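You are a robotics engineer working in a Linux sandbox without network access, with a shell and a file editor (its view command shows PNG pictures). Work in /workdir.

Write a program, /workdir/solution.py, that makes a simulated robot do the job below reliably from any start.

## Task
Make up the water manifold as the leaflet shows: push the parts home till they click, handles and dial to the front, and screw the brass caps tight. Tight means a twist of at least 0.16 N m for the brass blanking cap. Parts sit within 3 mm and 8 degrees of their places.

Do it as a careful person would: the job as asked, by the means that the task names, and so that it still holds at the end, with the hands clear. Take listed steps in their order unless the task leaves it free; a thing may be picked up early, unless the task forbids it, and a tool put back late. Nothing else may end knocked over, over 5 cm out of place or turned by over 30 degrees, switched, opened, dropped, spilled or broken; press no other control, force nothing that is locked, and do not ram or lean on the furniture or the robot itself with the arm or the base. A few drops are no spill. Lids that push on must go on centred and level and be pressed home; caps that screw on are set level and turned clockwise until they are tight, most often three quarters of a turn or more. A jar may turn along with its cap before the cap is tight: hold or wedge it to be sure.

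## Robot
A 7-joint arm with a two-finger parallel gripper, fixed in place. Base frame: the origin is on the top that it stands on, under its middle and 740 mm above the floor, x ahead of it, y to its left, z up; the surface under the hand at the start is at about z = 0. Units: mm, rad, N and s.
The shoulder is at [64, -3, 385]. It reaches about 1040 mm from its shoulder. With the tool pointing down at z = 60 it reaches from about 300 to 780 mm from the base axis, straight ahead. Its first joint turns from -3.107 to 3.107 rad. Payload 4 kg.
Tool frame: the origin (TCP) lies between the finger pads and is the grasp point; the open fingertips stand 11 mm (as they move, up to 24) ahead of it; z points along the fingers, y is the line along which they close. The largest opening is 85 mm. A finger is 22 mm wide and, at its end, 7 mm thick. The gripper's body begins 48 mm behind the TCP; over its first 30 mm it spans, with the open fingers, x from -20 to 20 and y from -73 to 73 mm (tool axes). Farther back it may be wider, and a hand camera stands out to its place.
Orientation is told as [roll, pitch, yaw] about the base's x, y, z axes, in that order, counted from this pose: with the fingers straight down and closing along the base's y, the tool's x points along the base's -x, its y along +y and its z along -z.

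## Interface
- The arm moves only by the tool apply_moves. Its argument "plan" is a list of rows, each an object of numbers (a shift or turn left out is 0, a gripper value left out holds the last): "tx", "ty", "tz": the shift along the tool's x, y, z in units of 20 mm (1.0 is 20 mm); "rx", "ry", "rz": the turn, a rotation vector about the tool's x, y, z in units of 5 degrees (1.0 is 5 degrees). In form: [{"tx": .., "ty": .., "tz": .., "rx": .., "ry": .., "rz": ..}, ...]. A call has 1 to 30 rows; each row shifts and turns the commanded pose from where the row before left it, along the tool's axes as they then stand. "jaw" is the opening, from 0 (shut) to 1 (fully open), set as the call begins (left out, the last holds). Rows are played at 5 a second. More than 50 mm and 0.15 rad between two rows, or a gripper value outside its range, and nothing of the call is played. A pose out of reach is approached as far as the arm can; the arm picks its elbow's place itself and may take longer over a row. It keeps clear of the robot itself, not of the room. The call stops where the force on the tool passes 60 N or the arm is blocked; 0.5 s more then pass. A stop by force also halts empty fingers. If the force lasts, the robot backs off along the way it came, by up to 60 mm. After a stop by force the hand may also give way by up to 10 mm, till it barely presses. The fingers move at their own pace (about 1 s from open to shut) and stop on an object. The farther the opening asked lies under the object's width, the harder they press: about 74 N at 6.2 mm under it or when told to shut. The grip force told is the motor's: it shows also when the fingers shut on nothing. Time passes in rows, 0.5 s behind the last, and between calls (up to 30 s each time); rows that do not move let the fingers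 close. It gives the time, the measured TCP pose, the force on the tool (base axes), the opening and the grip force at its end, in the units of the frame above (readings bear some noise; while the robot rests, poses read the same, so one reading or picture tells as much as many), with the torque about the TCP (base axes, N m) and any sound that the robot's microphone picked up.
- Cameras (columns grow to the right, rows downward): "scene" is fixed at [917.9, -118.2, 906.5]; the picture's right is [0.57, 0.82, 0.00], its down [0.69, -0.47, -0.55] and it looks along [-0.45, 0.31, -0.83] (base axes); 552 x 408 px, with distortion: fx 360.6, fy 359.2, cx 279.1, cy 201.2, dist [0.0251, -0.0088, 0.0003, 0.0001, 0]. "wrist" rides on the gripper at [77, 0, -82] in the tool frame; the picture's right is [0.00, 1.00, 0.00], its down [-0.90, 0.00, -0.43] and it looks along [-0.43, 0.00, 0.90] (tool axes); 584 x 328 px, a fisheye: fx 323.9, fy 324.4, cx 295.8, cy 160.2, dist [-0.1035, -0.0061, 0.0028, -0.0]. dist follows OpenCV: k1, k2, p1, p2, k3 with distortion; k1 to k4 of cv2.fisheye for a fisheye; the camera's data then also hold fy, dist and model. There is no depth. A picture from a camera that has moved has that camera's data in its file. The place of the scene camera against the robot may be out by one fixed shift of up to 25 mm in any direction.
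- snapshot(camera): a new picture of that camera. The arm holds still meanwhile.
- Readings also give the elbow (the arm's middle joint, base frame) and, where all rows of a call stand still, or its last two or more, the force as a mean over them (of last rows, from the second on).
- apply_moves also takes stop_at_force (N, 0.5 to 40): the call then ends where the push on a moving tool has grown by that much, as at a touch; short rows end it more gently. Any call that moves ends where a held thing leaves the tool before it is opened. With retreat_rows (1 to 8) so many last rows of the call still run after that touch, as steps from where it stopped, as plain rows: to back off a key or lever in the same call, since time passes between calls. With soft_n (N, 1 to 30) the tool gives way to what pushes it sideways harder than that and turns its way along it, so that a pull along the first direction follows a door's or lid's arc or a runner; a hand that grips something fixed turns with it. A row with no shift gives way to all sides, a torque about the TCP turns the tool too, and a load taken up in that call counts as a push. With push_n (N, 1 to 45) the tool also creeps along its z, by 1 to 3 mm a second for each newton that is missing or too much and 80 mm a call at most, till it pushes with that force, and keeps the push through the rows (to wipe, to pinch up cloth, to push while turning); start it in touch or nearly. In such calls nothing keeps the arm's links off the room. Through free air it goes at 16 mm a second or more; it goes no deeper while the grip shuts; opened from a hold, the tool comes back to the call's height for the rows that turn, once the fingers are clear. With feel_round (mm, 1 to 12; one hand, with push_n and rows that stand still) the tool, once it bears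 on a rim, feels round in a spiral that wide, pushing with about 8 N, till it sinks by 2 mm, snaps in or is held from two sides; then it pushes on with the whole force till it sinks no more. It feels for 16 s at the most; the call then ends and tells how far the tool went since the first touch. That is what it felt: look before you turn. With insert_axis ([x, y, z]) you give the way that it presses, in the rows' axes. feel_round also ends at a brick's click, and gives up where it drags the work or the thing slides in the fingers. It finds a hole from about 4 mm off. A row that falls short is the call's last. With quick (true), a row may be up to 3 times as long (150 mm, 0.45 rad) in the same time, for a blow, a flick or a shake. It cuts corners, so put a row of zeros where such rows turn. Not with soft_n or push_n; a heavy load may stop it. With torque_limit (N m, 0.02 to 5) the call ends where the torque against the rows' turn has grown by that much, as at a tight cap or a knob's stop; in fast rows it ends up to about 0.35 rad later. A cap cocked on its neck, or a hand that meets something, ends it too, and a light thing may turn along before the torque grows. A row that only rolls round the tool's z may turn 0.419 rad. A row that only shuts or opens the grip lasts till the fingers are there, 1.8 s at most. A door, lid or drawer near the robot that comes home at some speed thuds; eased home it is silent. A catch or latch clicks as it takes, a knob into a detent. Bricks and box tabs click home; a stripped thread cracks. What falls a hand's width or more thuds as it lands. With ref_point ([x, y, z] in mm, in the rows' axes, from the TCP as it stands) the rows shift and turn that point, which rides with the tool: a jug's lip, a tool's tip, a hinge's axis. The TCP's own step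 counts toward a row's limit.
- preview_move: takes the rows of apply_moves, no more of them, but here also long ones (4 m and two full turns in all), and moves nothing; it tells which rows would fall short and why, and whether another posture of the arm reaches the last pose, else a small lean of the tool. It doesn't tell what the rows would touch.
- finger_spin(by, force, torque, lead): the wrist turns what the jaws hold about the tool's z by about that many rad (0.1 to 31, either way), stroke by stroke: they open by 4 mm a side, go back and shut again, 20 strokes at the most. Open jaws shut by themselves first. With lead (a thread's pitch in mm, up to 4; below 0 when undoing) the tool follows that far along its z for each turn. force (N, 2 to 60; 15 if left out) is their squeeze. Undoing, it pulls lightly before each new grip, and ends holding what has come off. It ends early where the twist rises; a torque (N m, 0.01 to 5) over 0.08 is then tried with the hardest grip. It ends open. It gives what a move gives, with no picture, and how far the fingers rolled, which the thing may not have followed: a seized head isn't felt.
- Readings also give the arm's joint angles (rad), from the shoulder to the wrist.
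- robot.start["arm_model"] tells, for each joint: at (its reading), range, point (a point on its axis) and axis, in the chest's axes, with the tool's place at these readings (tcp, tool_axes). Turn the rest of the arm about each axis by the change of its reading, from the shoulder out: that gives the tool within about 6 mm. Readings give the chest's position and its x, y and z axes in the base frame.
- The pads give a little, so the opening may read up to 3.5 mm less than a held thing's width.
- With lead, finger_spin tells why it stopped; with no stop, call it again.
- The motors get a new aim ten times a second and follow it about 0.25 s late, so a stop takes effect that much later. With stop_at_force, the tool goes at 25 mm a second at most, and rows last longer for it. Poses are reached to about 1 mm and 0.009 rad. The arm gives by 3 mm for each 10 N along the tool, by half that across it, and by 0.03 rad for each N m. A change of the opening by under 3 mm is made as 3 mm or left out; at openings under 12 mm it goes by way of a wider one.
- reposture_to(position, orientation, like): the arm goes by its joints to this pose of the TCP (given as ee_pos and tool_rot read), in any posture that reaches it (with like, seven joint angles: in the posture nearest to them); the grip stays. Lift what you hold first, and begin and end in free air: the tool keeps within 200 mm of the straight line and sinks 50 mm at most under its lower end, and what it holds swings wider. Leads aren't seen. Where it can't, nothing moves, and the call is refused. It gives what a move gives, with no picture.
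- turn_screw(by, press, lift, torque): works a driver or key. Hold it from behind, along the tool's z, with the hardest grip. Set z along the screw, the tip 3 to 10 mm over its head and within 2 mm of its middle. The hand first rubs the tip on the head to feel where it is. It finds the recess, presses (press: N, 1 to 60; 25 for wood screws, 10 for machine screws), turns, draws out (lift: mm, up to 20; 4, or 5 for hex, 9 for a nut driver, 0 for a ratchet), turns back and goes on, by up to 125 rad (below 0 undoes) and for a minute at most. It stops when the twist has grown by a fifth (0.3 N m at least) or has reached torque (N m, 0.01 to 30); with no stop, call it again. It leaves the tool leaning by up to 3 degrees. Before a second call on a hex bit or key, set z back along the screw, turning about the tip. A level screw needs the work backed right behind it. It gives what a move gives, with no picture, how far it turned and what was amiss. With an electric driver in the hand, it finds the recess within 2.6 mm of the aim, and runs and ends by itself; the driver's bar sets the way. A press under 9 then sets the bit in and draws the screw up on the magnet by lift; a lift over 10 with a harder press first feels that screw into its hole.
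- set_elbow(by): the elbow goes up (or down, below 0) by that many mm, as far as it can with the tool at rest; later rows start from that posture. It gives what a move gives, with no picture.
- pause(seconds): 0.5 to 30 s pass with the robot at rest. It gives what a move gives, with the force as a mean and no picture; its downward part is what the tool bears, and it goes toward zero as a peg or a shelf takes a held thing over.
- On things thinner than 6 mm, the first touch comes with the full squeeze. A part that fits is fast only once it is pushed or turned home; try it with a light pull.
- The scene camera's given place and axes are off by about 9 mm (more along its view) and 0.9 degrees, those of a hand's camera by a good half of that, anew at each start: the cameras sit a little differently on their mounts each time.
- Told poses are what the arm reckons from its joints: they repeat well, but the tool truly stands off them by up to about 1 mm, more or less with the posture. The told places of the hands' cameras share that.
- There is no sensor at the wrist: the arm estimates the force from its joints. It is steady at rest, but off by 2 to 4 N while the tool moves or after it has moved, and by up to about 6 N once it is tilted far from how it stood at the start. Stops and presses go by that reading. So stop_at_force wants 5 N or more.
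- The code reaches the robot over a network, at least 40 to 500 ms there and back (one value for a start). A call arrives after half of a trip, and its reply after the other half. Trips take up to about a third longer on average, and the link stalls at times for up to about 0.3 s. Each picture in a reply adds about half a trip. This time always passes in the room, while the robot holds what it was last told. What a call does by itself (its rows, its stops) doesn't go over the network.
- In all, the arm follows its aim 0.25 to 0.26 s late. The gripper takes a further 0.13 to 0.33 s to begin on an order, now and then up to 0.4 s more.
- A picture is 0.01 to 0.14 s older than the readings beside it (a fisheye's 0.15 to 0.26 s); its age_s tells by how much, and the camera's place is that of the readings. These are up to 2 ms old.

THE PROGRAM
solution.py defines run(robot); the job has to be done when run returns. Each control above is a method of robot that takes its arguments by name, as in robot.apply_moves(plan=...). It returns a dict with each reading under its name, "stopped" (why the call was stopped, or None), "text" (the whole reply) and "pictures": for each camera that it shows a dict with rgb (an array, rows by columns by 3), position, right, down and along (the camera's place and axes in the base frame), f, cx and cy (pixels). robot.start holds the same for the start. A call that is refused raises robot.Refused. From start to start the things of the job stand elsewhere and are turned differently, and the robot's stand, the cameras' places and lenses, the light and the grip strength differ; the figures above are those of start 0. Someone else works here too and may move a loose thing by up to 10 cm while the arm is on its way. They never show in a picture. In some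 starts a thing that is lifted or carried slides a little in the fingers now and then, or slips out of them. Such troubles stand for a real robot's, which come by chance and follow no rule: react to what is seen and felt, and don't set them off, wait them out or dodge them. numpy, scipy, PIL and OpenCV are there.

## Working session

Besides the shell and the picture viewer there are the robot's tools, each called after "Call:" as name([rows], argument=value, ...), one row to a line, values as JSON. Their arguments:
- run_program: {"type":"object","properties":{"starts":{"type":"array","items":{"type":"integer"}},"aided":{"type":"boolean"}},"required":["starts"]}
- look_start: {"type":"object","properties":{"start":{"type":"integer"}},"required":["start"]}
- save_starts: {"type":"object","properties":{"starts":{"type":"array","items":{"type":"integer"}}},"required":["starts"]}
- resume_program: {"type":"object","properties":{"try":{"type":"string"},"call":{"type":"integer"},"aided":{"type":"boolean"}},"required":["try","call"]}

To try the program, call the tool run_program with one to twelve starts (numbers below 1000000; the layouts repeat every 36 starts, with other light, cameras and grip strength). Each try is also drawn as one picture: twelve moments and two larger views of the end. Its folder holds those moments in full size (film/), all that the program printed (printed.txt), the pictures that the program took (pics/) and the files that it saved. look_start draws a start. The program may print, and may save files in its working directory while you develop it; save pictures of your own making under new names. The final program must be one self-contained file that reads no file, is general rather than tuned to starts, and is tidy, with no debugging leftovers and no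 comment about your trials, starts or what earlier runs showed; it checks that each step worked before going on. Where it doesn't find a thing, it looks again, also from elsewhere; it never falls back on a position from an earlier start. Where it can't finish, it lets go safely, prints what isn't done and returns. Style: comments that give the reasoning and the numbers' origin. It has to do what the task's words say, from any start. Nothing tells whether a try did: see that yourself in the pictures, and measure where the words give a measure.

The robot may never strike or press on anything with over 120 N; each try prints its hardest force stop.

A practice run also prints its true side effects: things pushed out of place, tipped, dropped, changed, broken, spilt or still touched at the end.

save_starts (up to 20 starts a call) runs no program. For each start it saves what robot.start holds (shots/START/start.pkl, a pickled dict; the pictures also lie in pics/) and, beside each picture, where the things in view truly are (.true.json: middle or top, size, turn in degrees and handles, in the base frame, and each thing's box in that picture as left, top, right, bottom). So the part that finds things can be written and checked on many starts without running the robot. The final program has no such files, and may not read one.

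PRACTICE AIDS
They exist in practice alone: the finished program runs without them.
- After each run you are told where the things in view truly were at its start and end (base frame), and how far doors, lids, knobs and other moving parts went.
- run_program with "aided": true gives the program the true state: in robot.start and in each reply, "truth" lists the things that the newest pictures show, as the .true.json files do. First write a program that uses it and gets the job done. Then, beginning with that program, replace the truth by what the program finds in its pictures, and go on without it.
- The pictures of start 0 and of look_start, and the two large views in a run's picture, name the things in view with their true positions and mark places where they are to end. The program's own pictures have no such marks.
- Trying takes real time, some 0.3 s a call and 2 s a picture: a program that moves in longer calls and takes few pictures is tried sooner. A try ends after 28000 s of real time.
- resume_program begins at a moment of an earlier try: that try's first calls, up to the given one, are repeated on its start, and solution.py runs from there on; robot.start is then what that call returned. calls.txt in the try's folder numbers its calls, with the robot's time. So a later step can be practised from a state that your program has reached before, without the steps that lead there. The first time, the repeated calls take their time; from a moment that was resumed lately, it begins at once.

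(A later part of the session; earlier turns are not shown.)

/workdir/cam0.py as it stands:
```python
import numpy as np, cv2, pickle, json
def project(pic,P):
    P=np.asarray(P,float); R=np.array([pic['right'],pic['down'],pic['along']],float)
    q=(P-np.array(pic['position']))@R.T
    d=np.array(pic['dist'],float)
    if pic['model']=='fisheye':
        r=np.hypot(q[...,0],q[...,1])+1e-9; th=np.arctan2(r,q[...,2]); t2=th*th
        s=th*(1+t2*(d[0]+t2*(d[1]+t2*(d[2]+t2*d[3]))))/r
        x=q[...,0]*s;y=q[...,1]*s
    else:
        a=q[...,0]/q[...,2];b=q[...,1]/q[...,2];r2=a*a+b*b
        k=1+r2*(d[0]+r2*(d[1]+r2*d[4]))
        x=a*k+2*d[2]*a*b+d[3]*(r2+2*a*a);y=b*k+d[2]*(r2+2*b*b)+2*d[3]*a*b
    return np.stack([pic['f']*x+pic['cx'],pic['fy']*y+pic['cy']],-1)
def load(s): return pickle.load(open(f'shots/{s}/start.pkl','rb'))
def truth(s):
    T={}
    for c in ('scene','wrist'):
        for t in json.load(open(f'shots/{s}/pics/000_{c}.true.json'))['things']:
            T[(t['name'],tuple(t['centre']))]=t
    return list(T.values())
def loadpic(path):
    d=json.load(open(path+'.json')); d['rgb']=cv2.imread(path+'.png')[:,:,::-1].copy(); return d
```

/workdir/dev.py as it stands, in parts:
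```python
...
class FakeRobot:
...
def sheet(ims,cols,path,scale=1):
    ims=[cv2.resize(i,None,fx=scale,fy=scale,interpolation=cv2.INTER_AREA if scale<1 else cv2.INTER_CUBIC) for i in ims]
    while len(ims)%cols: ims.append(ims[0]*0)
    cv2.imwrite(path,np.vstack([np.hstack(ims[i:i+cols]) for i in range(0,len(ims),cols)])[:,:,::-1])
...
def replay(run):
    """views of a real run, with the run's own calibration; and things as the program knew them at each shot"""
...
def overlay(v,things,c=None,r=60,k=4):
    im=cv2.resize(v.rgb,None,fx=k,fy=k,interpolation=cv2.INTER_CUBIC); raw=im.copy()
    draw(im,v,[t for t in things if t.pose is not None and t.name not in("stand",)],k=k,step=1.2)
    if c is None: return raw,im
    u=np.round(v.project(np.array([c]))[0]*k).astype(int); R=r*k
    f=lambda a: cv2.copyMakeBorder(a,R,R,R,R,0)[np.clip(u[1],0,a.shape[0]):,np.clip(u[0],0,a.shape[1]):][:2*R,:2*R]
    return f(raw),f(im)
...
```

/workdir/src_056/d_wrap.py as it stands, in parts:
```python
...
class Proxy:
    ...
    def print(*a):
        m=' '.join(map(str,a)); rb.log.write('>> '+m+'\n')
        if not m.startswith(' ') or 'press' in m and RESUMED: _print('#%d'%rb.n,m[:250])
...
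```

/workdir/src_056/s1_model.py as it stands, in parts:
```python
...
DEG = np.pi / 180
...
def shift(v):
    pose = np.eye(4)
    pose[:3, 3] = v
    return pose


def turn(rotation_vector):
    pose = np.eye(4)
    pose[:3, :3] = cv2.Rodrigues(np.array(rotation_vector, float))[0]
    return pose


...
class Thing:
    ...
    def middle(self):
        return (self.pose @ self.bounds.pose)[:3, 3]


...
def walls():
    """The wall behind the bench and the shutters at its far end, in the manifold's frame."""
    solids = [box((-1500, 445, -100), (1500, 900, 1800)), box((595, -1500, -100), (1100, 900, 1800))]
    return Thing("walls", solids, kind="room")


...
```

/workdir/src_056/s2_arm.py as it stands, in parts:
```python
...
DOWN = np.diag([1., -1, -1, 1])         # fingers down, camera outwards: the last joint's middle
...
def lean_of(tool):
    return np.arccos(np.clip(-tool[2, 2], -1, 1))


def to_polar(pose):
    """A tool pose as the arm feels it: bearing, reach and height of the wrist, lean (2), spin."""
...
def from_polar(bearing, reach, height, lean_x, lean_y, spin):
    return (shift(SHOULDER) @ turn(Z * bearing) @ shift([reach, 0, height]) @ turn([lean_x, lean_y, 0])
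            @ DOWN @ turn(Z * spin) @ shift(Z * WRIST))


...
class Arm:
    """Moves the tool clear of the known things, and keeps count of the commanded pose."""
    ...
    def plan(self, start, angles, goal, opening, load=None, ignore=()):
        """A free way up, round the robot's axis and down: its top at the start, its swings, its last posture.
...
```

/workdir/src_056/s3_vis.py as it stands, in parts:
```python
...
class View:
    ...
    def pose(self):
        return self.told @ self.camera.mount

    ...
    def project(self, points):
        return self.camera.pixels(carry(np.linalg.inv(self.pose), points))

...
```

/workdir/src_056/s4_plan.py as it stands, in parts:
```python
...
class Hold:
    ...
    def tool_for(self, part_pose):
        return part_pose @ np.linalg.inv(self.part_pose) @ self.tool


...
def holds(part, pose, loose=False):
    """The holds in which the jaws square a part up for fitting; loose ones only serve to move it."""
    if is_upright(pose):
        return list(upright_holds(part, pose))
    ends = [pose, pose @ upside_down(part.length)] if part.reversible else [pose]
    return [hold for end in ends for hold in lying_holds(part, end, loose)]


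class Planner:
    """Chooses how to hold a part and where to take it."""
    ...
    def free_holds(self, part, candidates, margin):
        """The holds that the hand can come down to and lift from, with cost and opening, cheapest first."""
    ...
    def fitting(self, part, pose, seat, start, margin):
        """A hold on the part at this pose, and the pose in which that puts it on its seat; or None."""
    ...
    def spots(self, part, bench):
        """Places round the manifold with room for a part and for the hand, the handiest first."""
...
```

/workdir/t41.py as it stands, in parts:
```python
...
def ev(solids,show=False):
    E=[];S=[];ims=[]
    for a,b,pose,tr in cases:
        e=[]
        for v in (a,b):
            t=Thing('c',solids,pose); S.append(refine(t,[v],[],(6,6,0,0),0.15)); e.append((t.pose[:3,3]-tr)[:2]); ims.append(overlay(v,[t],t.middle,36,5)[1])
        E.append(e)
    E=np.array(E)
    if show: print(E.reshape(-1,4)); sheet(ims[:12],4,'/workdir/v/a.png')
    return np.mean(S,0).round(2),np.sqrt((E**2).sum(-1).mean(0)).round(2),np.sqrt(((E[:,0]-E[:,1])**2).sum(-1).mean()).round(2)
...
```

```bash
cd /workdir; cat lg.sh; sed -n '/^#685 /,$p' runs/056_start149/log.txt | cut -c1-230 | head -90
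```

```text
#!/bin/sh
# the program's own prints of runs
for d in /workdir/runs/$1*; do echo "== $d"; grep -a '^>>' $d/log.txt | cut -c4-${2:-170}; done
#685 1560.4 pause {'seconds': 0.5} p=[154.0, -342.5, 259.2] F=[-0.6, 1.9, 0.4] w=84.8 q=[-1.8, 0.3, 0.0, 2.3, -1.0, 0.7, 1.4]  
#686 snapshot 55 looks_at_seat/logged
>>   front green valve: 0.1 colour 0.90 edge 0.69
#687 1566.6 reposture_to {'position': [247.0544472668304, -288.8230500405905, 238.86864407321212], 'orientation': [-0.29855942050365714, 0.18378819516617617, 1.9570851865320136], 'like': [-1.2810311338004587, 0.26707187614251227, 
#688 1568.9 reposture_to {'position': [321.7062711390949, -223.75282968060253, 161.46412491822247], 'orientation': [-0.1297052611688888, 0.13011644131202327, 2.069238646074492], 'like': [-0.7898548044017122, 0.4637462194473111, 0.
#689 1575.8 reposture_to {'position': [387.36397138690194, -144.0234319876384, 135.8520909822464], 'orientation': [0.0007956661050927405, 0.22107197015513247, 2.170686911810158], 'like': [-0.5679559973121179, 0.5959356629074166, -
#690 1584.6 reposture_to {'position': [446.6972655088603, -15.294987320342202, 125.72533434611779], 'orientation': [0.0004430169164153508, 0.44428159007567425, 2.279079456251324], 'like': [0.27437452595385387, 0.6697857599203466, 
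#691 1585.7 pause {'seconds': 0.5} p=[446.8, -15.3, 125.7] F=[0.3, 1.5, 0.6] w=84.8 q=[0.3, 0.7, 0.0, 2.3, -1.5, -0.4, 0.4]  
#692 snapshot 56 inspect/logged
#693 1604.1 apply_moves1 {'jaw': 0.8235294117647058} p=[446.8, -15.3, 125.7] F=[0.2, 1.6, 0.6] w=70.0 q=[0.3, 0.7, 0.0, 2.3, -1.5, -0.4, 0.4]  
#694 1610.2 reposture_to {'position': [488.2181405182333, -20.90560624740374, 103.51651138149572], 'orientation': [0.0, -0.5235987755982987, -2.2599146315329186], 'like': [0.18273624099110178, 0.9704943186448152, 0.0, 1.5284813349
#695 1611.3 pause {'seconds': 0.5} p=[487.8, -21.0, 102.9] F=[-2.5, 1.9, -0.8] w=70.0 q=[0.2, 1.0, 0.0, 1.5, 0.4, 1.1, 0.5]  
#696 snapshot 57 pick/logged
#697 1615.5 apply_moves16 {'stop_at_force': 9} p=[462.9, -51.9, 35.2] F=[-1.2, 1.1, -0.3] w=70.0 q=[0.2, 1.1, 0.0, 1.6, 0.4, 0.9, 0.4]  
#698 1616.9 apply_moves4 {'stop_at_force': 9} p=[460.5, -55.0, 26.0] F=[-1.5, 1.0, 1.0] w=70.0 q=[0.2, 1.1, 0.0, 1.6, 0.4, 0.9, 0.4]  
#699 1619.1 apply_moves1 {'jaw': 0.0} p=[460.4, -55.0, 26.1] F=[-1.0, 1.2, 1.2] w=50.0 q=[0.2, 1.1, 0.0, 1.6, 0.4, 0.9, 0.4]  
#700 1620.9 apply_moves6 {'stop_at_force': 25} p=[459.4, -55.8, 55.7] F=[-2.6, 3.4, -1.1] w=50.0 q=[0.1, 1.0, 0.0, 1.6, 0.4, 0.9, 0.4]  
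#701 1625.1 reposture_to {'position': [458.1446458142889, -92.34777090722726, 217.4831670206582], 'orientation': [0.0014946637529023032, -0.5168779624091631, -2.4089445561008445], 'like': [0.01778018468337181, 0.7286707625466953, 
>> trouble: the held thing left the tool; the commanded pose is now the measured one
#702 1626.7 apply_moves1 {'jaw': 0.5011764705882353} p=[465.7, -76.1, 142.9] F=[-1.5, 1.6, 0.3] w=42.4 q=[0.1, 0.9, 0.0, 1.6, 0.4, 1.1, 0.5]  
#703 1627.9 apply_moves3  p=[466.2, -75.8, 192.8] F=[-2.8, 0.6, -0.8] w=42.4 q=[0.1, 0.8, 0.0, 1.6, 0.4, 1.2, 0.5]  
#704 1629.0 apply_moves2  p=[466.2, -75.6, 229.0] F=[-1.8, 1.2, -0.3] w=42.4 q=[0.1, 0.7, 0.0, 1.6, 0.4, 1.3, 0.6]  
#705 1630.4 apply_moves1 {'jaw': 1.0} p=[466.2, -75.7, 228.8] F=[-1.7, 1.2, -0.2] w=85.2 q=[0.1, 0.7, 0.0, 1.6, 0.4, 1.3, 0.6]  
#706 1633.3 reposture_to {'position': [438.71360333616605, -1.8079012291400858, 395.7253343461178], 'orientation': [0.0004430169164153508, 0.44428159007567425, -2.607842449332799], 'like': [-0.26011119562405205, -0.029853187501328
#707 1634.4 pause {'seconds': 0.5} p=[438.8, -1.6, 395.7] F=[-1.4, 0.0, -0.7] w=85.2 q=[-0.3, -0.0, 0.0, 2.0, -0.4, 0.9, 1.0]  
#708 snapshot 58 find_parts/logged
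#709 1641.9 reposture_to {'position': [444.17456150658387, -67.81512887070377, 161.7253343461178], 'orientation': [0.00044301691641557284, 0.44428159007567425, -2.6078424493327987], 'like': [-0.4683159369121049, 0.5484395786791767
#710 1642.9 pause {'seconds': 0.5} p=[444.0, -68.3, 161.9] F=[0.0, 2.4, -0.7] w=85.2 q=[-0.5, 0.5, 0.0, 2.3, -1.5, 0.4, 2.5]  
#711 snapshot 59 inspect/logged
#712 1658.8 apply_moves1  p=[444.7, -68.0, 180.3] F=[-0.2, 1.8, -1.3] w=85.2 q=[-0.4, 0.5, 0.0, 2.3, -1.4, 0.4, 2.3]  
#713 1660.2 apply_moves1 {'jaw': 0.8235294117647058} p=[444.8, -67.9, 180.0] F=[-0.3, 1.7, -1.3] w=70.0 q=[-0.4, 0.5, 0.0, 2.3, -1.4, 0.4, 2.3]  
#714 1665.6 reposture_to {'position': [484.2054391851498, -46.99546349444316, 113.09607809451131], 'orientation': [0.0, -0.17453292519943298, -2.2256451023931954], 'like': [-0.011983840275001401, 0.7732386151079146, 0.0, 1.8231901
#715 1666.7 pause {'seconds': 0.5} p=[484.3, -47.0, 113.3] F=[-1.8, 2.0, -1.2] w=70.0 q=[-0.0, 0.8, -0.0, 1.8, 0.2, 0.7, 0.7]  
#716 snapshot 60 pick/logged
#717 1670.9 apply_moves16 {'stop_at_force': 9} p=[476.0, -58.3, 35.7] F=[-0.3, 1.5, 0.3] w=70.0 q=[-0.0, 0.9, 0.0, 1.8, 0.3, 0.5, 0.7]  
#718 1672.3 apply_moves4 {'stop_at_force': 9} p=[474.8, -59.3, 25.0] F=[-1.1, 1.3, -1.4] w=70.0 q=[-0.0, 1.0, 0.0, 1.8, 0.3, 0.5, 0.7]  
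#719 1674.7 apply_moves1 {'jaw': 0.0} p=[474.5, -58.6, 25.5] F=[-1.5, 2.0, 0.5] w=24.0 q=[-0.0, 1.0, 0.0, 1.8, 0.3, 0.4, 0.7]  
#720 1676.4 apply_moves1 {'jaw': 0.8235294117647058} p=[474.7, -58.7, 24.6] F=[-1.1, 1.7, -1.3] w=70.8 q=[-0.0, 1.0, 0.0, 1.8, 0.3, 0.4, 0.7]  
#721 1677.7 apply_moves3  p=[484.1, -47.1, 113.1] F=[-1.2, 2.2, 0.0] w=70.8 q=[-0.0, 0.8, -0.0, 1.8, 0.2, 0.7, 0.7]  
>> trouble: the jaws closed to 24 mm, which is not the gauge
#722 1678.9 apply_moves3  p=[483.6, -46.8, 162.7] F=[-2.3, 1.5, -1.2] w=70.8 q=[-0.0, 0.7, -0.0, 1.8, 0.2, 0.8, 0.8]  
#723 1680.3 apply_moves1 {'jaw': 1.0} p=[484.3, -46.7, 163.1] F=[-2.6, 1.4, -1.1] w=85.2 q=[-0.0, 0.7, -0.0, 1.8, 0.2, 0.8, 0.8]  
#724 1684.3 reposture_to {'position': [453.50407992687263, -49.22894083286201, 125.72533434611779], 'orientation': [0.00044301691641557284, 0.4442815900756738, -2.9569082997316647], 'like': [-0.5375302305674702, 0.6932502270454036
#725 1685.4 pause {'seconds': 0.5} p=[453.7, -49.6, 126.0] F=[-1.5, 2.7, 0.1] w=85.2 q=[-0.5, 0.7, -0.4, 2.4, -0.0, -0.3, 0.5]  
#726 snapshot 61 inspect/logged
#727 1692.7 apply_moves1 {'jaw': 0.8235294117647058} p=[453.7, -49.6, 126.0] F=[-1.3, 2.6, 0.1] w=70.4 q=[-0.5, 0.7, -0.3, 2.4, -0.0, -0.3, 0.5]  
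#728 1697.1 reposture_to {'position': [466.6788186968199, -49.4144305995659, 177.90143856799006], 'orientation': [-0.14173695209960568, 0.08373422575149503, 2.1785418075613427], 'like': [-0.15153599898314005, 0.5001872976694239, 0
#729 1701.6 reposture_to {'position': [484.39293918515006, -47.55796349444316, 113.09607809451131], 'orientation': [1.1102230246251565e-16, 0.1745329251994332, 0.9159475511965984], 'like': [0.2182124707179914, 0.7906733759501317, 
#730 1702.6 pause {'seconds': 0.5} p=[484.2, -47.4, 112.7] F=[-1.3, 0.9, -0.5] w=70.4 q=[0.2, 0.8, 0.4, 1.8, -0.2, 0.7, -2.0]  
#731 snapshot 62 pick/logged
#732 1706.9 apply_moves16 {'stop_at_force': 9} p=[476.4, -57.9, 35.8] F=[-1.9, 2.1, -0.1] w=70.4 q=[0.2, 1.0, 0.3, 1.9, -0.3, 0.5, -2.0]  
#733 1708.2 apply_moves4 {'stop_at_force': 9} p=[474.6, -60.7, 24.0] F=[-0.9, 2.0, -0.2] w=70.4 q=[0.2, 1.0, 0.3, 1.9, -0.3, 0.4, -2.0]  
#734 1710.0 apply_moves1 {'jaw': 0.0} p=[474.3, -60.1, 25.7] F=[-2.0, 3.4, 2.2] w=24.0 q=[0.2, 1.0, 0.3, 1.9, -0.3, 0.4, -2.0]  
#735 1711.6 apply_moves1 {'jaw': 0.8235294117647058} p=[474.4, -60.2, 24.6] F=[-1.5, 2.3, -0.8] w=70.8 q=[0.2, 1.0, 0.3, 1.9, -0.3, 0.4, -2.0]  
#736 1712.7 apply_moves3  p=[484.7, -48.0, 113.2] F=[-1.3, 0.1, -1.5] w=70.8 q=[0.2, 0.8, 0.4, 1.8, -0.2, 0.7, -2.0]  
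>> trouble: the jaws closed to 24 mm, which is not the gauge
#737 1713.9 apply_moves3  p=[484.5, -47.4, 162.8] F=[-0.2, 1.8, 0.4] w=70.8 q=[0.3, 0.7, 0.4, 1.8, -0.2, 0.8, -2.0]  
#738 1715.2 apply_moves1 {'jaw': 1.0} p=[484.5, -47.5, 162.5] F=[-0.3, 1.6, 0.3] w=85.2 q=[0.3, 0.7, 0.4, 1.8, -0.2, 0.8, -2.0]  
#739 1718.0 reposture_to {'position': [475.2903938775929, -10.609323045914024, 125.72533434611779], 'orientation': [0.0004430169164154618, 0.44428159007567425, 1.9300136058524582], 'like': [0.548193296957043, 0.7420395471744513, 0
#740 1719.1 pause {'seconds': 0.5} p=[475.4, -10.8, 125.7] F=[-2.1, -0.2, 0.1] w=85.2 q=[0.6, 0.7, 0.4, 2.1, 0.5, 0.4, -2.0]  
#741 snapshot 63 inspect/logged
#742 1735.5 apply_moves1 {'jaw': 0.8235294117647058} p=[475.4, -10.8, 125.6] F=[-2.0, -0.2, 0.0] w=70.4 q=[0.6, 0.7, 0.4, 2.1, 0.5, 0.4, -2.0]  
#743 1743.2 reposture_to {'position': [497.07814232222523, -50.59381620734489, 219.93951242765837], 'orientation': [0.0, -0.26179938779914935, -2.671352415391777], 'like': [-0.030264740000974205, 0.6735876385821233, 0.0, 1.5684879
#744 1744.6 apply_moves4  p=[496.6, -50.2, 111.6] F=[-1.8, 1.3, -0.7] w=70.4 q=[-0.0, 0.9, 0.0, 1.6, 0.2, 0.9, 0.4]  
#745 1745.7 pause {'seconds': 0.5} p=[496.8, -50.4, 112.3] F=[-1.8, 1.4, -0.7] w=70.4 q=[-0.0, 0.9, 0.0, 1.6, 0.2, 0.9, 0.4]  
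#746 snapshot 64 pick/logged
#747 1749.9 apply_moves16 {'stop_at_force': 9} p=[478.7, -59.7, 35.7] F=[-1.1, 0.5, 0.9] w=70.4 q=[-0.0, 1.0, 0.0, 1.7, 0.2, 0.7, 0.4]  
#748 1751.3 apply_moves4 {'stop_at_force': 9} p=[476.4, -61.3, 25.3] F=[-1.4, -0.2, 0.0] w=70.4 q=[-0.0, 1.0, 0.0, 1.7, 0.2, 0.7, 0.4]  
#749 1753.3 apply_moves1 {'jaw': 0.0} p=[476.7, -61.5, 26.2] F=[-1.4, 0.0, 2.6] w=24.0 q=[-0.0, 1.0, 0.0, 1.7, 0.2, 0.7, 0.4]  
#750 1754.8 apply_moves1 {'jaw': 0.8235294117647058} p=[476.3, -61.6, 25.0] F=[-1.7, 0.6, -0.8] w=70.4 q=[-0.0, 1.0, 0.0, 1.7, 0.2, 0.7, 0.4]  
#751 1756.0 apply_moves3  p=[496.7, -50.5, 112.0] F=[-1.6, 0.4, -1.2] w=70.4 q=[-0.0, 0.9, 0.0, 1.6, 0.2, 0.9, 0.4]  
>> trouble: the jaws closed to 24 mm, which is not the gauge
#752 1757.2 apply_moves3  p=[496.9, -50.8, 162.0] F=[-1.4, 1.9, -1.7] w=70.4 q=[-0.0, 0.8, -0.0, 1.6, 0.2, 1.0, 0.4]  
>> not done: gauge
```

View /workdir/runs/056_start149/film.png

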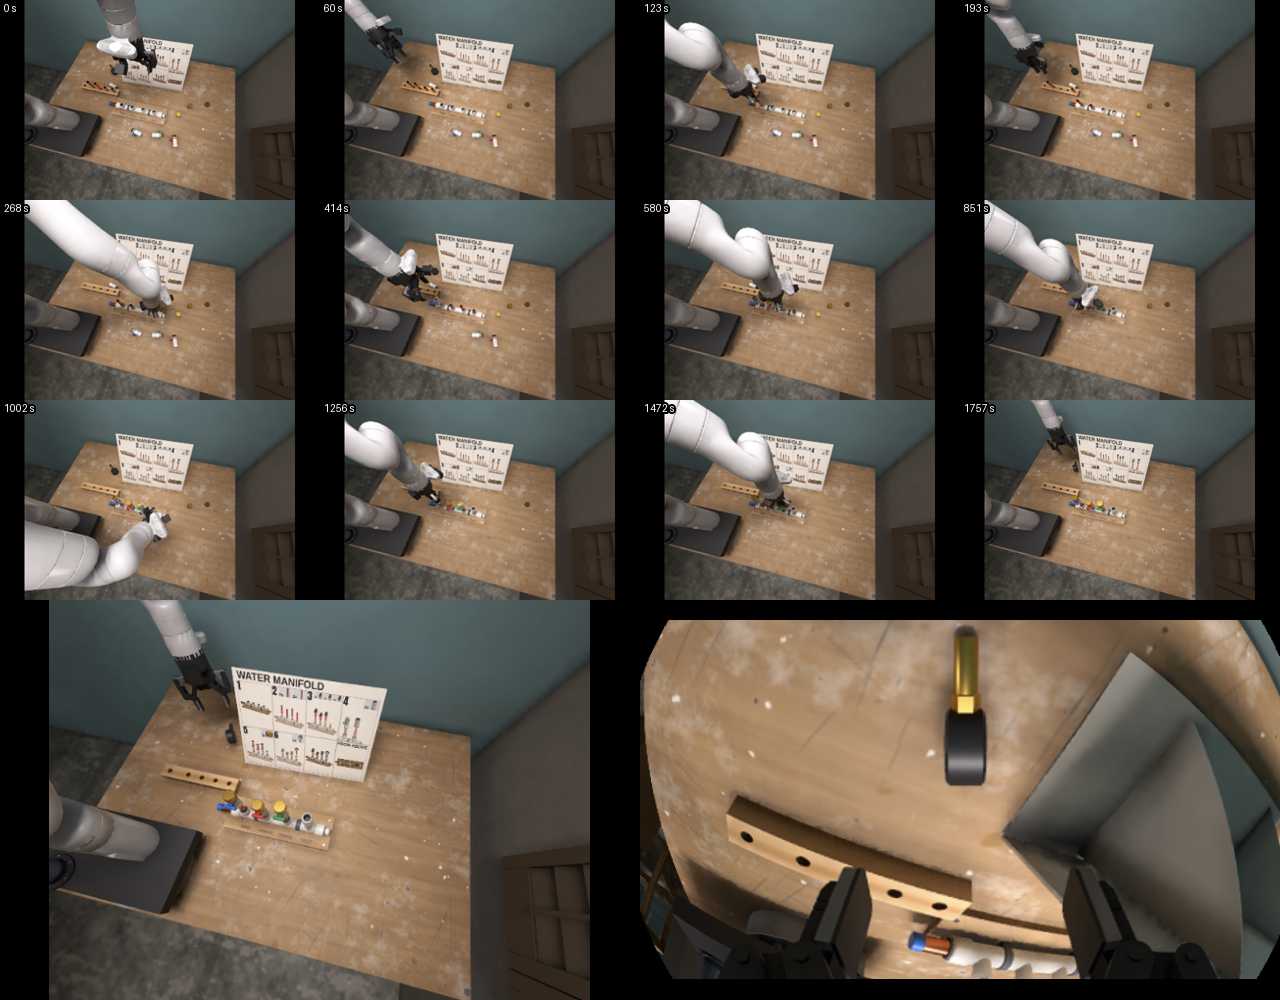

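View /workdir/runs/056_start128/film.png

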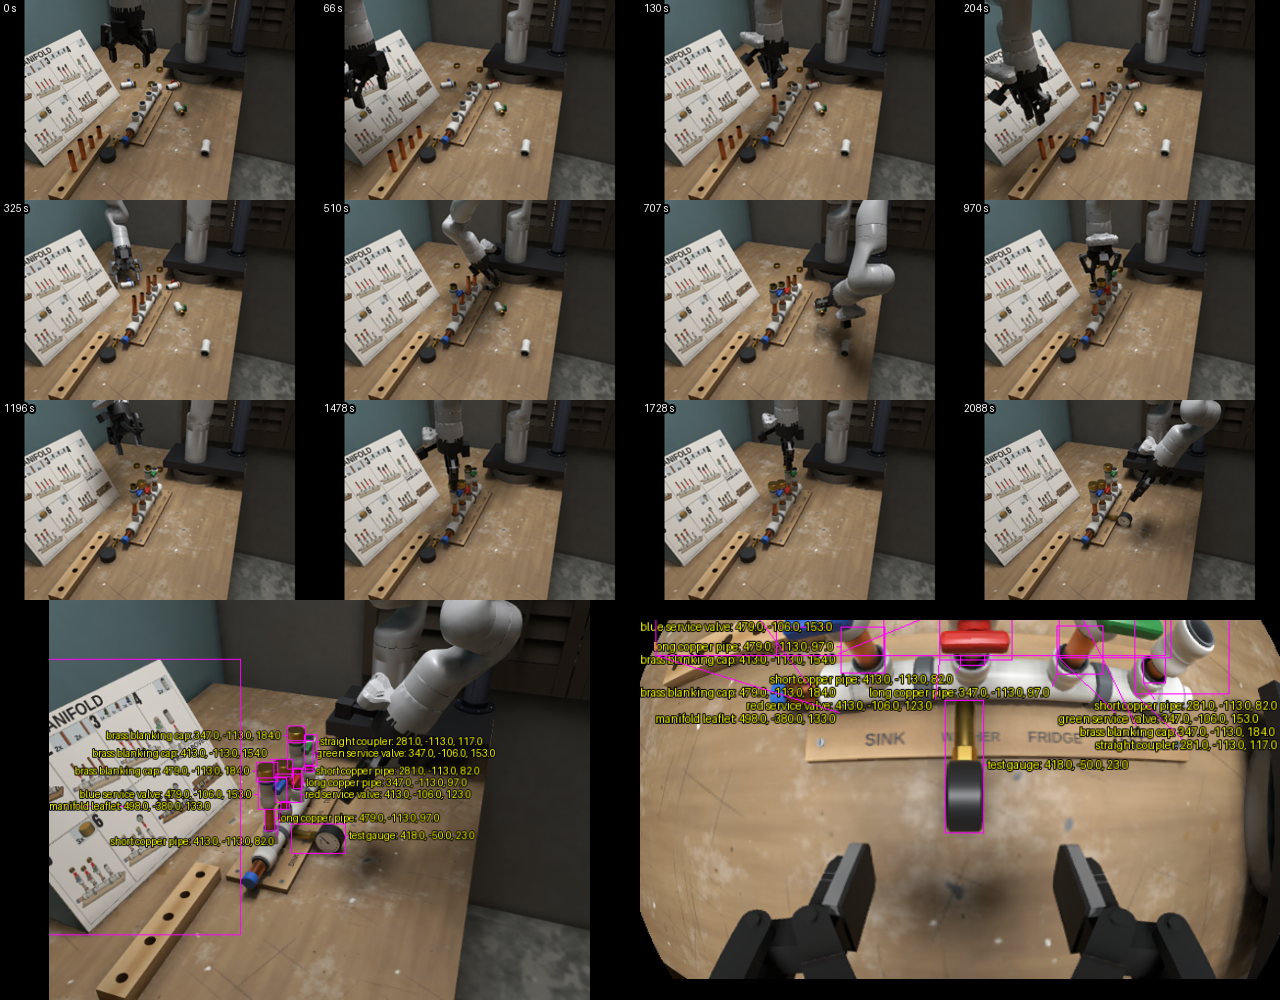

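```bash
cd /workdir; export OMP_NUM_THREADS=1 OPENBLAS_NUM_THREADS=1
cat > t51.py <<'E'
from dev import *
# crops of inspect shots with the believed pose after the shot: t51.py run name shots...
run,name=sys.argv[1],sys.argv[2]
d,cam,views,world=replay(run)
ims=[]
for i in map(int,sys.argv[3:]):
    W=world(min(i+1,len(views)-1)); 
    tr=[t for t in (d['shots'][i]['truth'] or [])]
    c=[t for t in W if t.name==name and t.pose is not None and not t.seated]
    c=min(c,key=lambda t:np.linalg.norm(views[i].project(t.middle[None])[0]-cam.centre))
    print(i,views[i].label,c.middle.round(1),c.pose[:3,2].round(2),c.pose[:3,0].round(2))
    a,b=overlay(views[i],[c],c.middle,r=70 if name=='gauge' else 40,k=2 if name=='gauge' else 4); ims+= [a,b]
sheet(ims,4,'/workdir/v/a.png')
E
grep -a "snapshot\|>>" runs/056_start138/log.txt | sed -n '25,60p' | cut -c1-120
```

```text
>>   press long pipe: lean 0 1.2/[0, 1, 7] 1.1/[0, 1, 11] 1.0/[-1, 1, 18] 0.9/[0, 1, 22] -0.2/[-4, 0, 28] [0.8 0.2] snap
#125 snapshot 14 look_aslant/logged
#129 snapshot 15 pick/logged
>>   insert short pipe: touched False at [ 0.5 -0.1  7.2] F [ 0.6 -1.   1.4] [ 0.1 -0.2]
>>   press short pipe: lean 0 1.3/[0, 0, 6] 1.2/[-1, 1, 10] 1.4/[-2, 1, 17] 1.4/[-2, 1, 23] 1.2/[-2, 1, 26] 0.1/[-2, 1, 
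#156 snapshot 16 inspect/logged
#160 snapshot 17 pick/logged
#174 snapshot 18 inspect/logged
#178 snapshot 19 pick/logged
>>   insert blue valve: touched False at [-0.3 -0.5  6.9] F [-0.1  0.3  0. ] [ 0.2 -0.5]
#193 snapshot 20 looks_at_seat/logged
>>   front blue valve: -3.8 colour 0.83 edge 0.79
>>   press blue valve: lean 0 1.2/[-2, 0, 8] 1.2/[-2, -1, 14] 1.1/[-2, 0, 22] 0.9/[-2, 0, 30] 0.1/[-2, 0, 32] [-0.7 -0.5
#207 snapshot 21 looks_at_seat/logged
>>   front blue valve: -3.6 colour 0.82 edge 0.79
#210 snapshot 22 inspect/logged
#214 snapshot 23 pick/logged
#227 snapshot 24 inspect/logged
#231 snapshot 25 pick/logged
>>   insert red valve: touched False at [-0.3 -0.4  6.9] F [-1.6  0.   1.2] [-0.1 -0.2]
#248 snapshot 26 looks_at_seat/logged
>>   front red valve: -1.6 colour 0.84 edge 0.70
>>   press red valve: lean 0 1.2/[-1, 0, 9] 1.2/[-1, 1, 14] 1.0/[-2, 0, 21] 0.1/[-2, 2, 25] [-0.2  0.1] snap
#261 snapshot 27 looks_at_seat/logged
>>   front red valve: -1.5 colour 0.84 edge 0.70
#264 snapshot 28 inspect/logged
#269 snapshot 29 pick/logged
>>   insert green valve: touched False at [-0.1  0.1  8. ] F [-2.1 -0.6  0.6] [ 0.5 -0. ]
#287 snapshot 30 looks_at_seat/logged
>>   front green valve: 0.3 colour 0.91 edge 0.67
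>>   press green valve: lean 0 1.4/[0, 1, 7] 1.3/[-1, 1, 11] 1.2/[-2, 0, 18] 1.1/[-2, 1, 22] 0.1/[-2, -1, 27] [-0.1 -0.2
#301 snapshot 31 looks_at_seat/logged
>>   front green valve: 0.5 colour 0.90 edge 0.67
#304 snapshot 32 inspect/logged
#309 snapshot 33 pick/logged
>>   insert coupler: touched False at [-0.3 -0.5  7.3] F [-4.8 -1.6  1.2] [0.1 0.6]
```

```bash
cd /workdir; export OMP_NUM_THREADS=1 OPENBLAS_NUM_THREADS=1
grep -a "snapshot\|>>" runs/056_start138/log.txt | sed -n '61,85p' | cut -c1-120; python t51.py 056_start138 cap 38 39 40 41 42 43 44 45
```

```text
>>   press coupler: lean 0 1.3/[-2, -1, 6] 1.2/[-1, 1, 10] 1.1/[-3, 0, 16] 0.9/[-2, 1, 20] 0.5/[0, 3, 24] [-0.4  0.6] sn
#342 snapshot 34 inspect/logged
#345 snapshot 35 look_aslant/logged
>>   cap end [0.   0.02]
#349 snapshot 36 pick/logged
>> trouble: the held thing left the tool; the commanded pose is now the measured one
#360 snapshot 37 find_parts/logged
#363 snapshot 38 inspect/logged
#366 snapshot 39 look_aslant/logged
>>   cap end [0.   0.95]
>> push cap [ 574. -257.   28.] [ 525. -265.   28.]
#375 snapshot 40 inspect/logged
#378 snapshot 41 look_aslant/logged
#381 snapshot 42 inspect/logged
#384 snapshot 43 look_aslant/logged
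>>   cap end [0.   0.92]
>> push cap [ 476. -296.   28.] [ 509. -258.   28.]
#393 snapshot 44 inspect/logged
#396 snapshot 45 look_aslant/logged
#399 snapshot 46 inspect/logged
#402 snapshot 47 look_aslant/logged
>>   cap end [0.   1.06]
>> push cap [ 547. -212.   28.] [ 515. -250.   28.]
#414 snapshot 48 inspect/logged
#418 snapshot 49 look_aslant/logged
38 inspect/logged [ 542.9 -263.4    9. ] [0. 0. 1.] [-0.19 -0.98  0.  ]
39 look_aslant/logged [ 542.5 -263.     9. ] [ 0. -0. -1.] [1. 0. 0.]
40 inspect/logged [ 542.5 -263.     9. ] [ 0. -0. -1.] [1. 0. 0.]
41 look_aslant/logged [ 497. -270.    9.] [0. 0. 1.] [-0.99  0.14  0.  ]
42 inspect/logged [ 497. -270.    9.] [0. 0. 1.] [-0.99  0.14  0.  ]
43 look_aslant/logged [ 497.3 -270.5    9. ] [ 0. -0. -1.] [1. 0. 0.]
44 inspect/logged [ 497.3 -270.5    9. ] [ 0. -0. -1.] [1. 0. 0.]
45 look_aslant/logged [ 525.3 -237.     9. ] [0. 0. 1.] [-0.73 -0.68  0.  ]
```

View /workdir/v/a.png

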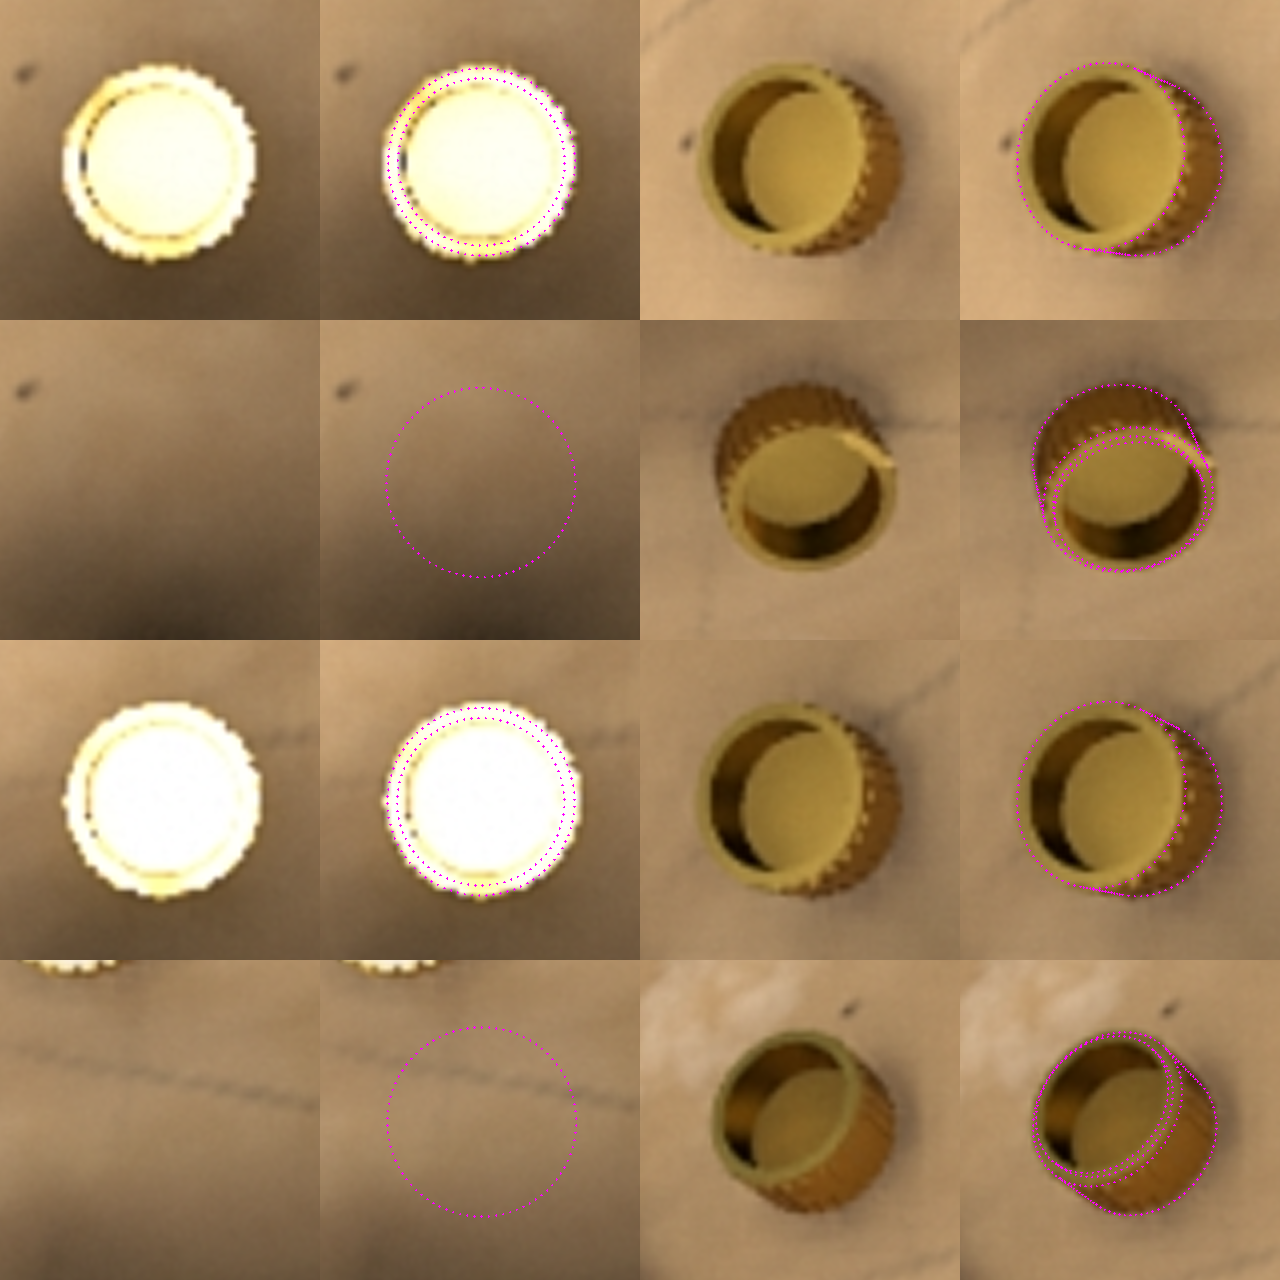

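```bash
cd /workdir; export OMP_NUM_THREADS=1 OPENBLAS_NUM_THREADS=1
cat > t52.py <<'E'
from dev import *
d,cam,views,world=replay('056_start138')
W=[t for t in world(40) if t.pose is not None]; B=W[1].pose; wl=walls(); wl.pose=B; W.append(wl)
st=dict(d['start']); arm=Arm(FakeRobot(st),lambda:W); pl=Planner(arm)
p=[t for t in W if t.name=='cap'][0]; print(p.middle,p.pose[2,2])
cur=from_polar(to_polar(B@DOWN)[0],400,200,0,0,0); start=(cur,arm.plan(arm.pose,arm.angles,cur,85)[2])
c=pl.free_holds(p,holds(p,p.pose,True),7); print(len(c),[round(lean_of(h.tool)/DEG) for h in c[:4]+c[4:40:6]], sorted(set(round(lean_of(h.tool)/DEG) for h in c)))
spot=pl.spots(p,B)[0]
for yaw in range(0,360,60):
    pose=shift(spot)@turn(Z*yaw*DEG)@p.rests['lying']
    r=pl.fitting(p,pose,p.seat,start,7); print(yaw,r and (round(lean_of(r[0].tool)/DEG),round(lean_of(r[0].tool_for(r[1]))/DEG)))
E
python t52.py
```

```text
[ 542.53 -263.04    9.  ] -1.0
126 [0, 0, 0, 0, 0, 0, 0, 15, 15, 15] [0, 15, 30, 45, 60]
0 (30, 60)
60 (50, 40)
120 (35, 55)
180 (45, 45)
240 (45, 45)
300 (25, 65)
```

```bash
cd /workdir; for s in 143 145; do echo == $s; grep -a "snapshot\|>>" runs/056_start$s/log.txt | grep -av "^>>    \|press\|front\|finger_spin\|looks_at_seat" | sed -n '/left the tool/,$p' | cut -c1-130 | awk '{printf "%s | ", $0} END{print ""}' | sed 's/\/logged//g; s/snapshot //g; s/; the commanded pose is now the measured one//g' | cut -c1-4500; done
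```

```text
== 143
>> trouble: the held thing left the tool | #258 27 find_parts | #261 28 inspect | #265 29 pick | >>   swing refused 3 | >> trouble: the held thing left the tool | #278 30 find_parts | #281 31 inspect | #285 32 pick | >>   swing refused 3 | >>   swing refused 2 | >>   insert red valve: touched False at [0.6 0.4 6.9] F [ 2.3  0.8 -1. ] [-0.3  0.1] | >>   width 24.8 | #341 36 inspect | #346 37 pick | #363 38 inspect | #367 39 pick | >>   insert green valve: touched False at [ 0.1 -0.   7.8] F [ 3.8 -1.7  1.2] [-0.3  0.1] | >>   width 24.8 | #418 43 inspect | #422 44 pick | >>   swing refused 3 | >>   insert coupler: touched False at [-0.3  0.4  7.3] F [-1.1  1.2  1.3] [ 0.2 -0.1] | #452 45 inspect | #455 46 look_aslant | >>   cap end [0.   0.01 0.07] | #459 47 pick | >>   insert cap: touched False at [0.2 0.1 3. ] F [ 3.6 -0.1 -1.2] [ 0.6 -0.3] | >>   cap at [ 0.4  0.1 -7.5] colour 0.78 edge 0.78 | #559 52 inspect | #562 53 look_aslant | >>   cap end [0.   0.02] | #566 54 pick | >>   insert cap: touched False at [ 0.  -0.3  2.8] F [ 3.5 -1.6  0.8] [0.2 0.3] | >>   cap at [ 0.6  0.2 -6.9] colour 0.74 edge 0.81 | #665 59 inspect | #668 60 look_aslant | >>   cap end [0.   0.03 0.04] | #672 61 pick | >> trouble: the held thing left the tool | >>   swing refused 3 | >>   swing refused 2 | >>   swing refused 1 | >>   swing refused 0 | >> rows instead of a swing [-0.7, -0.05, 0.05, 2.15, 0.06, 0.77, -0.12] [-0.71, -0.17, 0.03, 2.19, 0.08, 0.77, -0.15] | >>   swing refused 0 | >> rows instead of a swing [-0.29, -0.2, 0.37, 2.21, 0.21, 0.78, -0.3] [-0.73, -0.29, 0.0, 2.23, 0.09, 0.76, -0.19] | #691 62 find_parts | #694 63 inspect | #697 64 look_aslant | >>   cap end [0.   1.21] | >> push cap [ 218. -205.   31.] [ 250. -244.   31.] | #706 65 inspect | #709 66 look_aslant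 | #714 67 inspect | #717 68 look_aslant | >>   cap end [0.   0.84] | >> push cap [ 252. -239.   31.] [ 284. -277.   31.] | #730 69 inspect | #734 70 look_aslant | #737 71 inspect | #740 72 look_aslant | >>   cap end [0.  0.7] | >> push cap [ 283. -275.   31.] [ 315. -313.   31.] | #751 73 inspect | #754 74 look_aslant | #757 75 inspect | #762 76 look_aslant | >>   cap end [0.   1.24] | >> push cap [ 314. -312.   31.] [ 347. -350.   31.] | #771 77 inspect | #774 78 look_aslant | #777 79 inspect | #780 80 look_aslant | >>   cap end [0.   1.01] | >> push cap [ 346. -340.   28.] [ 378. -378.   28.] | #789 81 inspect | #792 82 look_aslant | #795 83 inspect | #798 84 look_aslant | >>   cap end [0.   0.96] | >> push cap [ 424. -384.   28.] [ 381. -409.   28.] | >> trouble: the cap is still not within the hand's reach | #809 85 inspect | #812 86 look_aslant | #815 87 inspect | #818 88 look_aslant | >>   cap end [0.   1.17] | >> push cap [ 326. -436.   28.] [ 369. -411.   28.] | #827 89 inspect | #835 90 look_aslant | #838 91 inspect | #841 92 look_aslant | >>   cap end [0.   0.41] | #845 93 pick | >>   insert cap: touched True at [-0.1 -0.4  4.8] F [3.1 1.8 1.6] [ 0.2 -0.2] | >> trouble: the cap does not go onto its seat | #869 94 inspect | #872 95 look_aslant | >>   cap end [0.   0.65] | >> push cap [ 420. -384.   28.] [ 377. -409.   28.] | #881 96 inspect | #884 97 look_aslant | #887 98 inspect | #890 99 look_aslant | >>   cap end [0.   0.52] | #895 100 pick | >>   insert cap: touched True at [0.5 0.1 4.8] F [ 3.  -0.9  0.2] [0. 0.] | >> trouble: the cap does not go onto its seat | >> not done: cap, gauge | 
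== 145
>> trouble: the held thing left the tool | #489 46 find_parts | #492 47 inspect | #495 48 look_aslant | >>   cap end [0.  1.4] | >> push cap [ 244. -232.   31.] [ 276. -271.   31.] | #504 49 inspect | #507 50 look_aslant | #510 51 inspect | #513 52 look_aslant | >>   cap end [0.   1.27] | >> push cap [ 277. -267.   31.] [ 309. -305.   31.] | #522 53 inspect | #525 54 look_aslant | #528 55 inspect | #531 56 look_aslant | >>   cap end [0.   1.22] | #535 57 pick | >>   swing refused 3 | #554 58 inspect | #557 59 look_aslant | #561 60 pick | >>   insert cap: touched False at [-0.6  0.3  3.3] F [-5.8  1.4  4.1] [0.4 0.2] | >>   cap at [ 0.   0.4 -7.5] colour 0.82 edge 0.74 | #663 65 inspect | #666 66 look_aslant | >>   cap end [0.   0.01 0.01] | #670 67 pick | >> trouble: the held thing left the tool | #681 68 find_parts | #684 69 inspect | #687 70 look_aslant | #691 71 pick | #705 72 inspect | #708 73 look_aslant | #712 74 pick | >>   insert cap: touched True at [0.2 0.4 5.4] F [ 0.5 -3.3  1.6] [-0.   0.4] | >> trouble: the cap does not go onto its seat | #738 75 inspect | #741 76 look_aslant | #746 77 pick | >> trouble: the held thing left the tool | #758 78 find_parts | #764 79 inspect | #767 80 look_aslant | #771 81 pick | >>   insert cap: touched False at [-0.2  0.   3. ] F [-4.7 -2.1  4.3] [-0.1  0. ] | >>   cap at [-0.  -0.  -7.5] colour 0.90 edge 0.78 | #873 86 inspect | #879 87 pick | >> trouble: the jaws closed to 15 mm, which is not the gauge | #889 88 inspect | #892 89 inspect | #897 90 pick | >> trouble: stopped in row 6: the held thing left the tool | #908 91 find_parts | #911 92 inspect | #916 93 pick | #930 94 inspect | #934 95 pick | >>   insert gauge: touched False at [-0.2 -0.2  6.7] F [ 0.  -2.1  0.2] [0.1 0.4] | >> DONE t=2572 cpu=200 pics=100 | 
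```

```bash
cd /workdir; export OMP_NUM_THREADS=1 OPENBLAS_NUM_THREADS=1; cat runs/0[45]*/log.txt | grep -a "cap end" | python -c "
import sys,re
v=sorted(max(map(float,re.findall(r'[\d.]+',l[12:]))) for l in sys.stdin); print(len(v),v)"
cat > t53.py <<'E'
from dev import *
ims=[]
for run,ii in (('056_start143',(91,92,94,95,98,99)),('056_start145',(69,70,72,73,75,76))):
    d,cam,views,world=replay(run)
    for i in ii:
        W=world(i+2 if views[i].label.startswith('insp') else i+1)
        c=[t for t in W if t.name=='cap' and t.pose is not None and not t.seated]
        c=min(c,key=lambda t:np.linalg.norm(views[i].project(t.middle[None])[0]-cam.centre))
        print(i,c.middle.round(1),c.pose[:3,2].round(2))
        ims.append(overlay(views[i],[c],c.middle,r=35,k=3)[1])
sheet(ims,6,'/workdir/v/a.png')
E
python t53.py
```

```text
120 [0.0, 0.01, 0.01, 0.01, 0.01, 0.01, 0.01, 0.01, 0.01, 0.01, 0.01, 0.01, 0.01, 0.01, 0.01, 0.01, 0.01, 0.01, 0.01, 0.01, 0.01, 0.01, 0.01, 0.01, 0.02, 0.02, 0.02, 0.02, 0.02, 0.02, 0.02, 0.02, 0.02, 0.02, 0.02, 0.02, 0.02, 0.02, 0.02, 0.02, 0.02, 0.02, 0.02, 0.02, 0.02, 0.03, 0.03, 0.03, 0.03, 0.03, 0.03, 0.03, 0.03, 0.04, 0.04, 0.04, 0.04, 0.04, 0.04, 0.04, 0.04, 0.04, 0.05, 0.05, 0.06, 0.06, 0.07, 0.07, 0.07, 0.07, 0.07, 0.07, 0.07, 0.08, 0.08, 0.08, 0.09, 0.1, 0.1, 0.1, 0.11, 0.14, 0.18, 0.2, 0.25, 0.34, 0.41, 0.46, 0.52, 0.59, 0.6, 0.61, 0.65, 0.66, 0.67, 0.7, 0.71, 0.79, 0.81, 0.84, 0.84, 0.92, 0.95, 0.96, 0.98, 1.01, 1.04, 1.06, 1.06, 1.08, 1.09, 1.12, 1.12, 1.16, 1.17, 1.21, 1.22, 1.24, 1.27, 1.4]
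91 [ 392.6 -399.4    9. ] [0. 0. 1.]
92 [ 392.6 -399.4    9. ] [0. 0. 1.]
94 [ 391.1 -400.1    9. ] [ 0. -0. -1.]
95 [ 391.1 -400.1    9. ] [ 0. -0. -1.]
98 [ 351.6 -424.     9. ] [0. 0. 1.]
99 [ 351.6 -424.     9. ] [0. 0. 1.]
69 [ 284.  -217.5   16. ] [ 0.97 -0.25  0.  ]
70 [ 284.  -217.5   16. ] [ 0.97 -0.25  0.  ]
72 [ 208.1 -435.2   16. ] [0.87 0.5  0.  ]
73 [ 208.1 -435.2   16. ] [0.87 0.5  0.  ]
75 [ 209.6 -435.2   16. ] [0.85 0.52 0.  ]
76 [ 209.6 -435.2   16. ] [0.85 0.52 0.  ]
```

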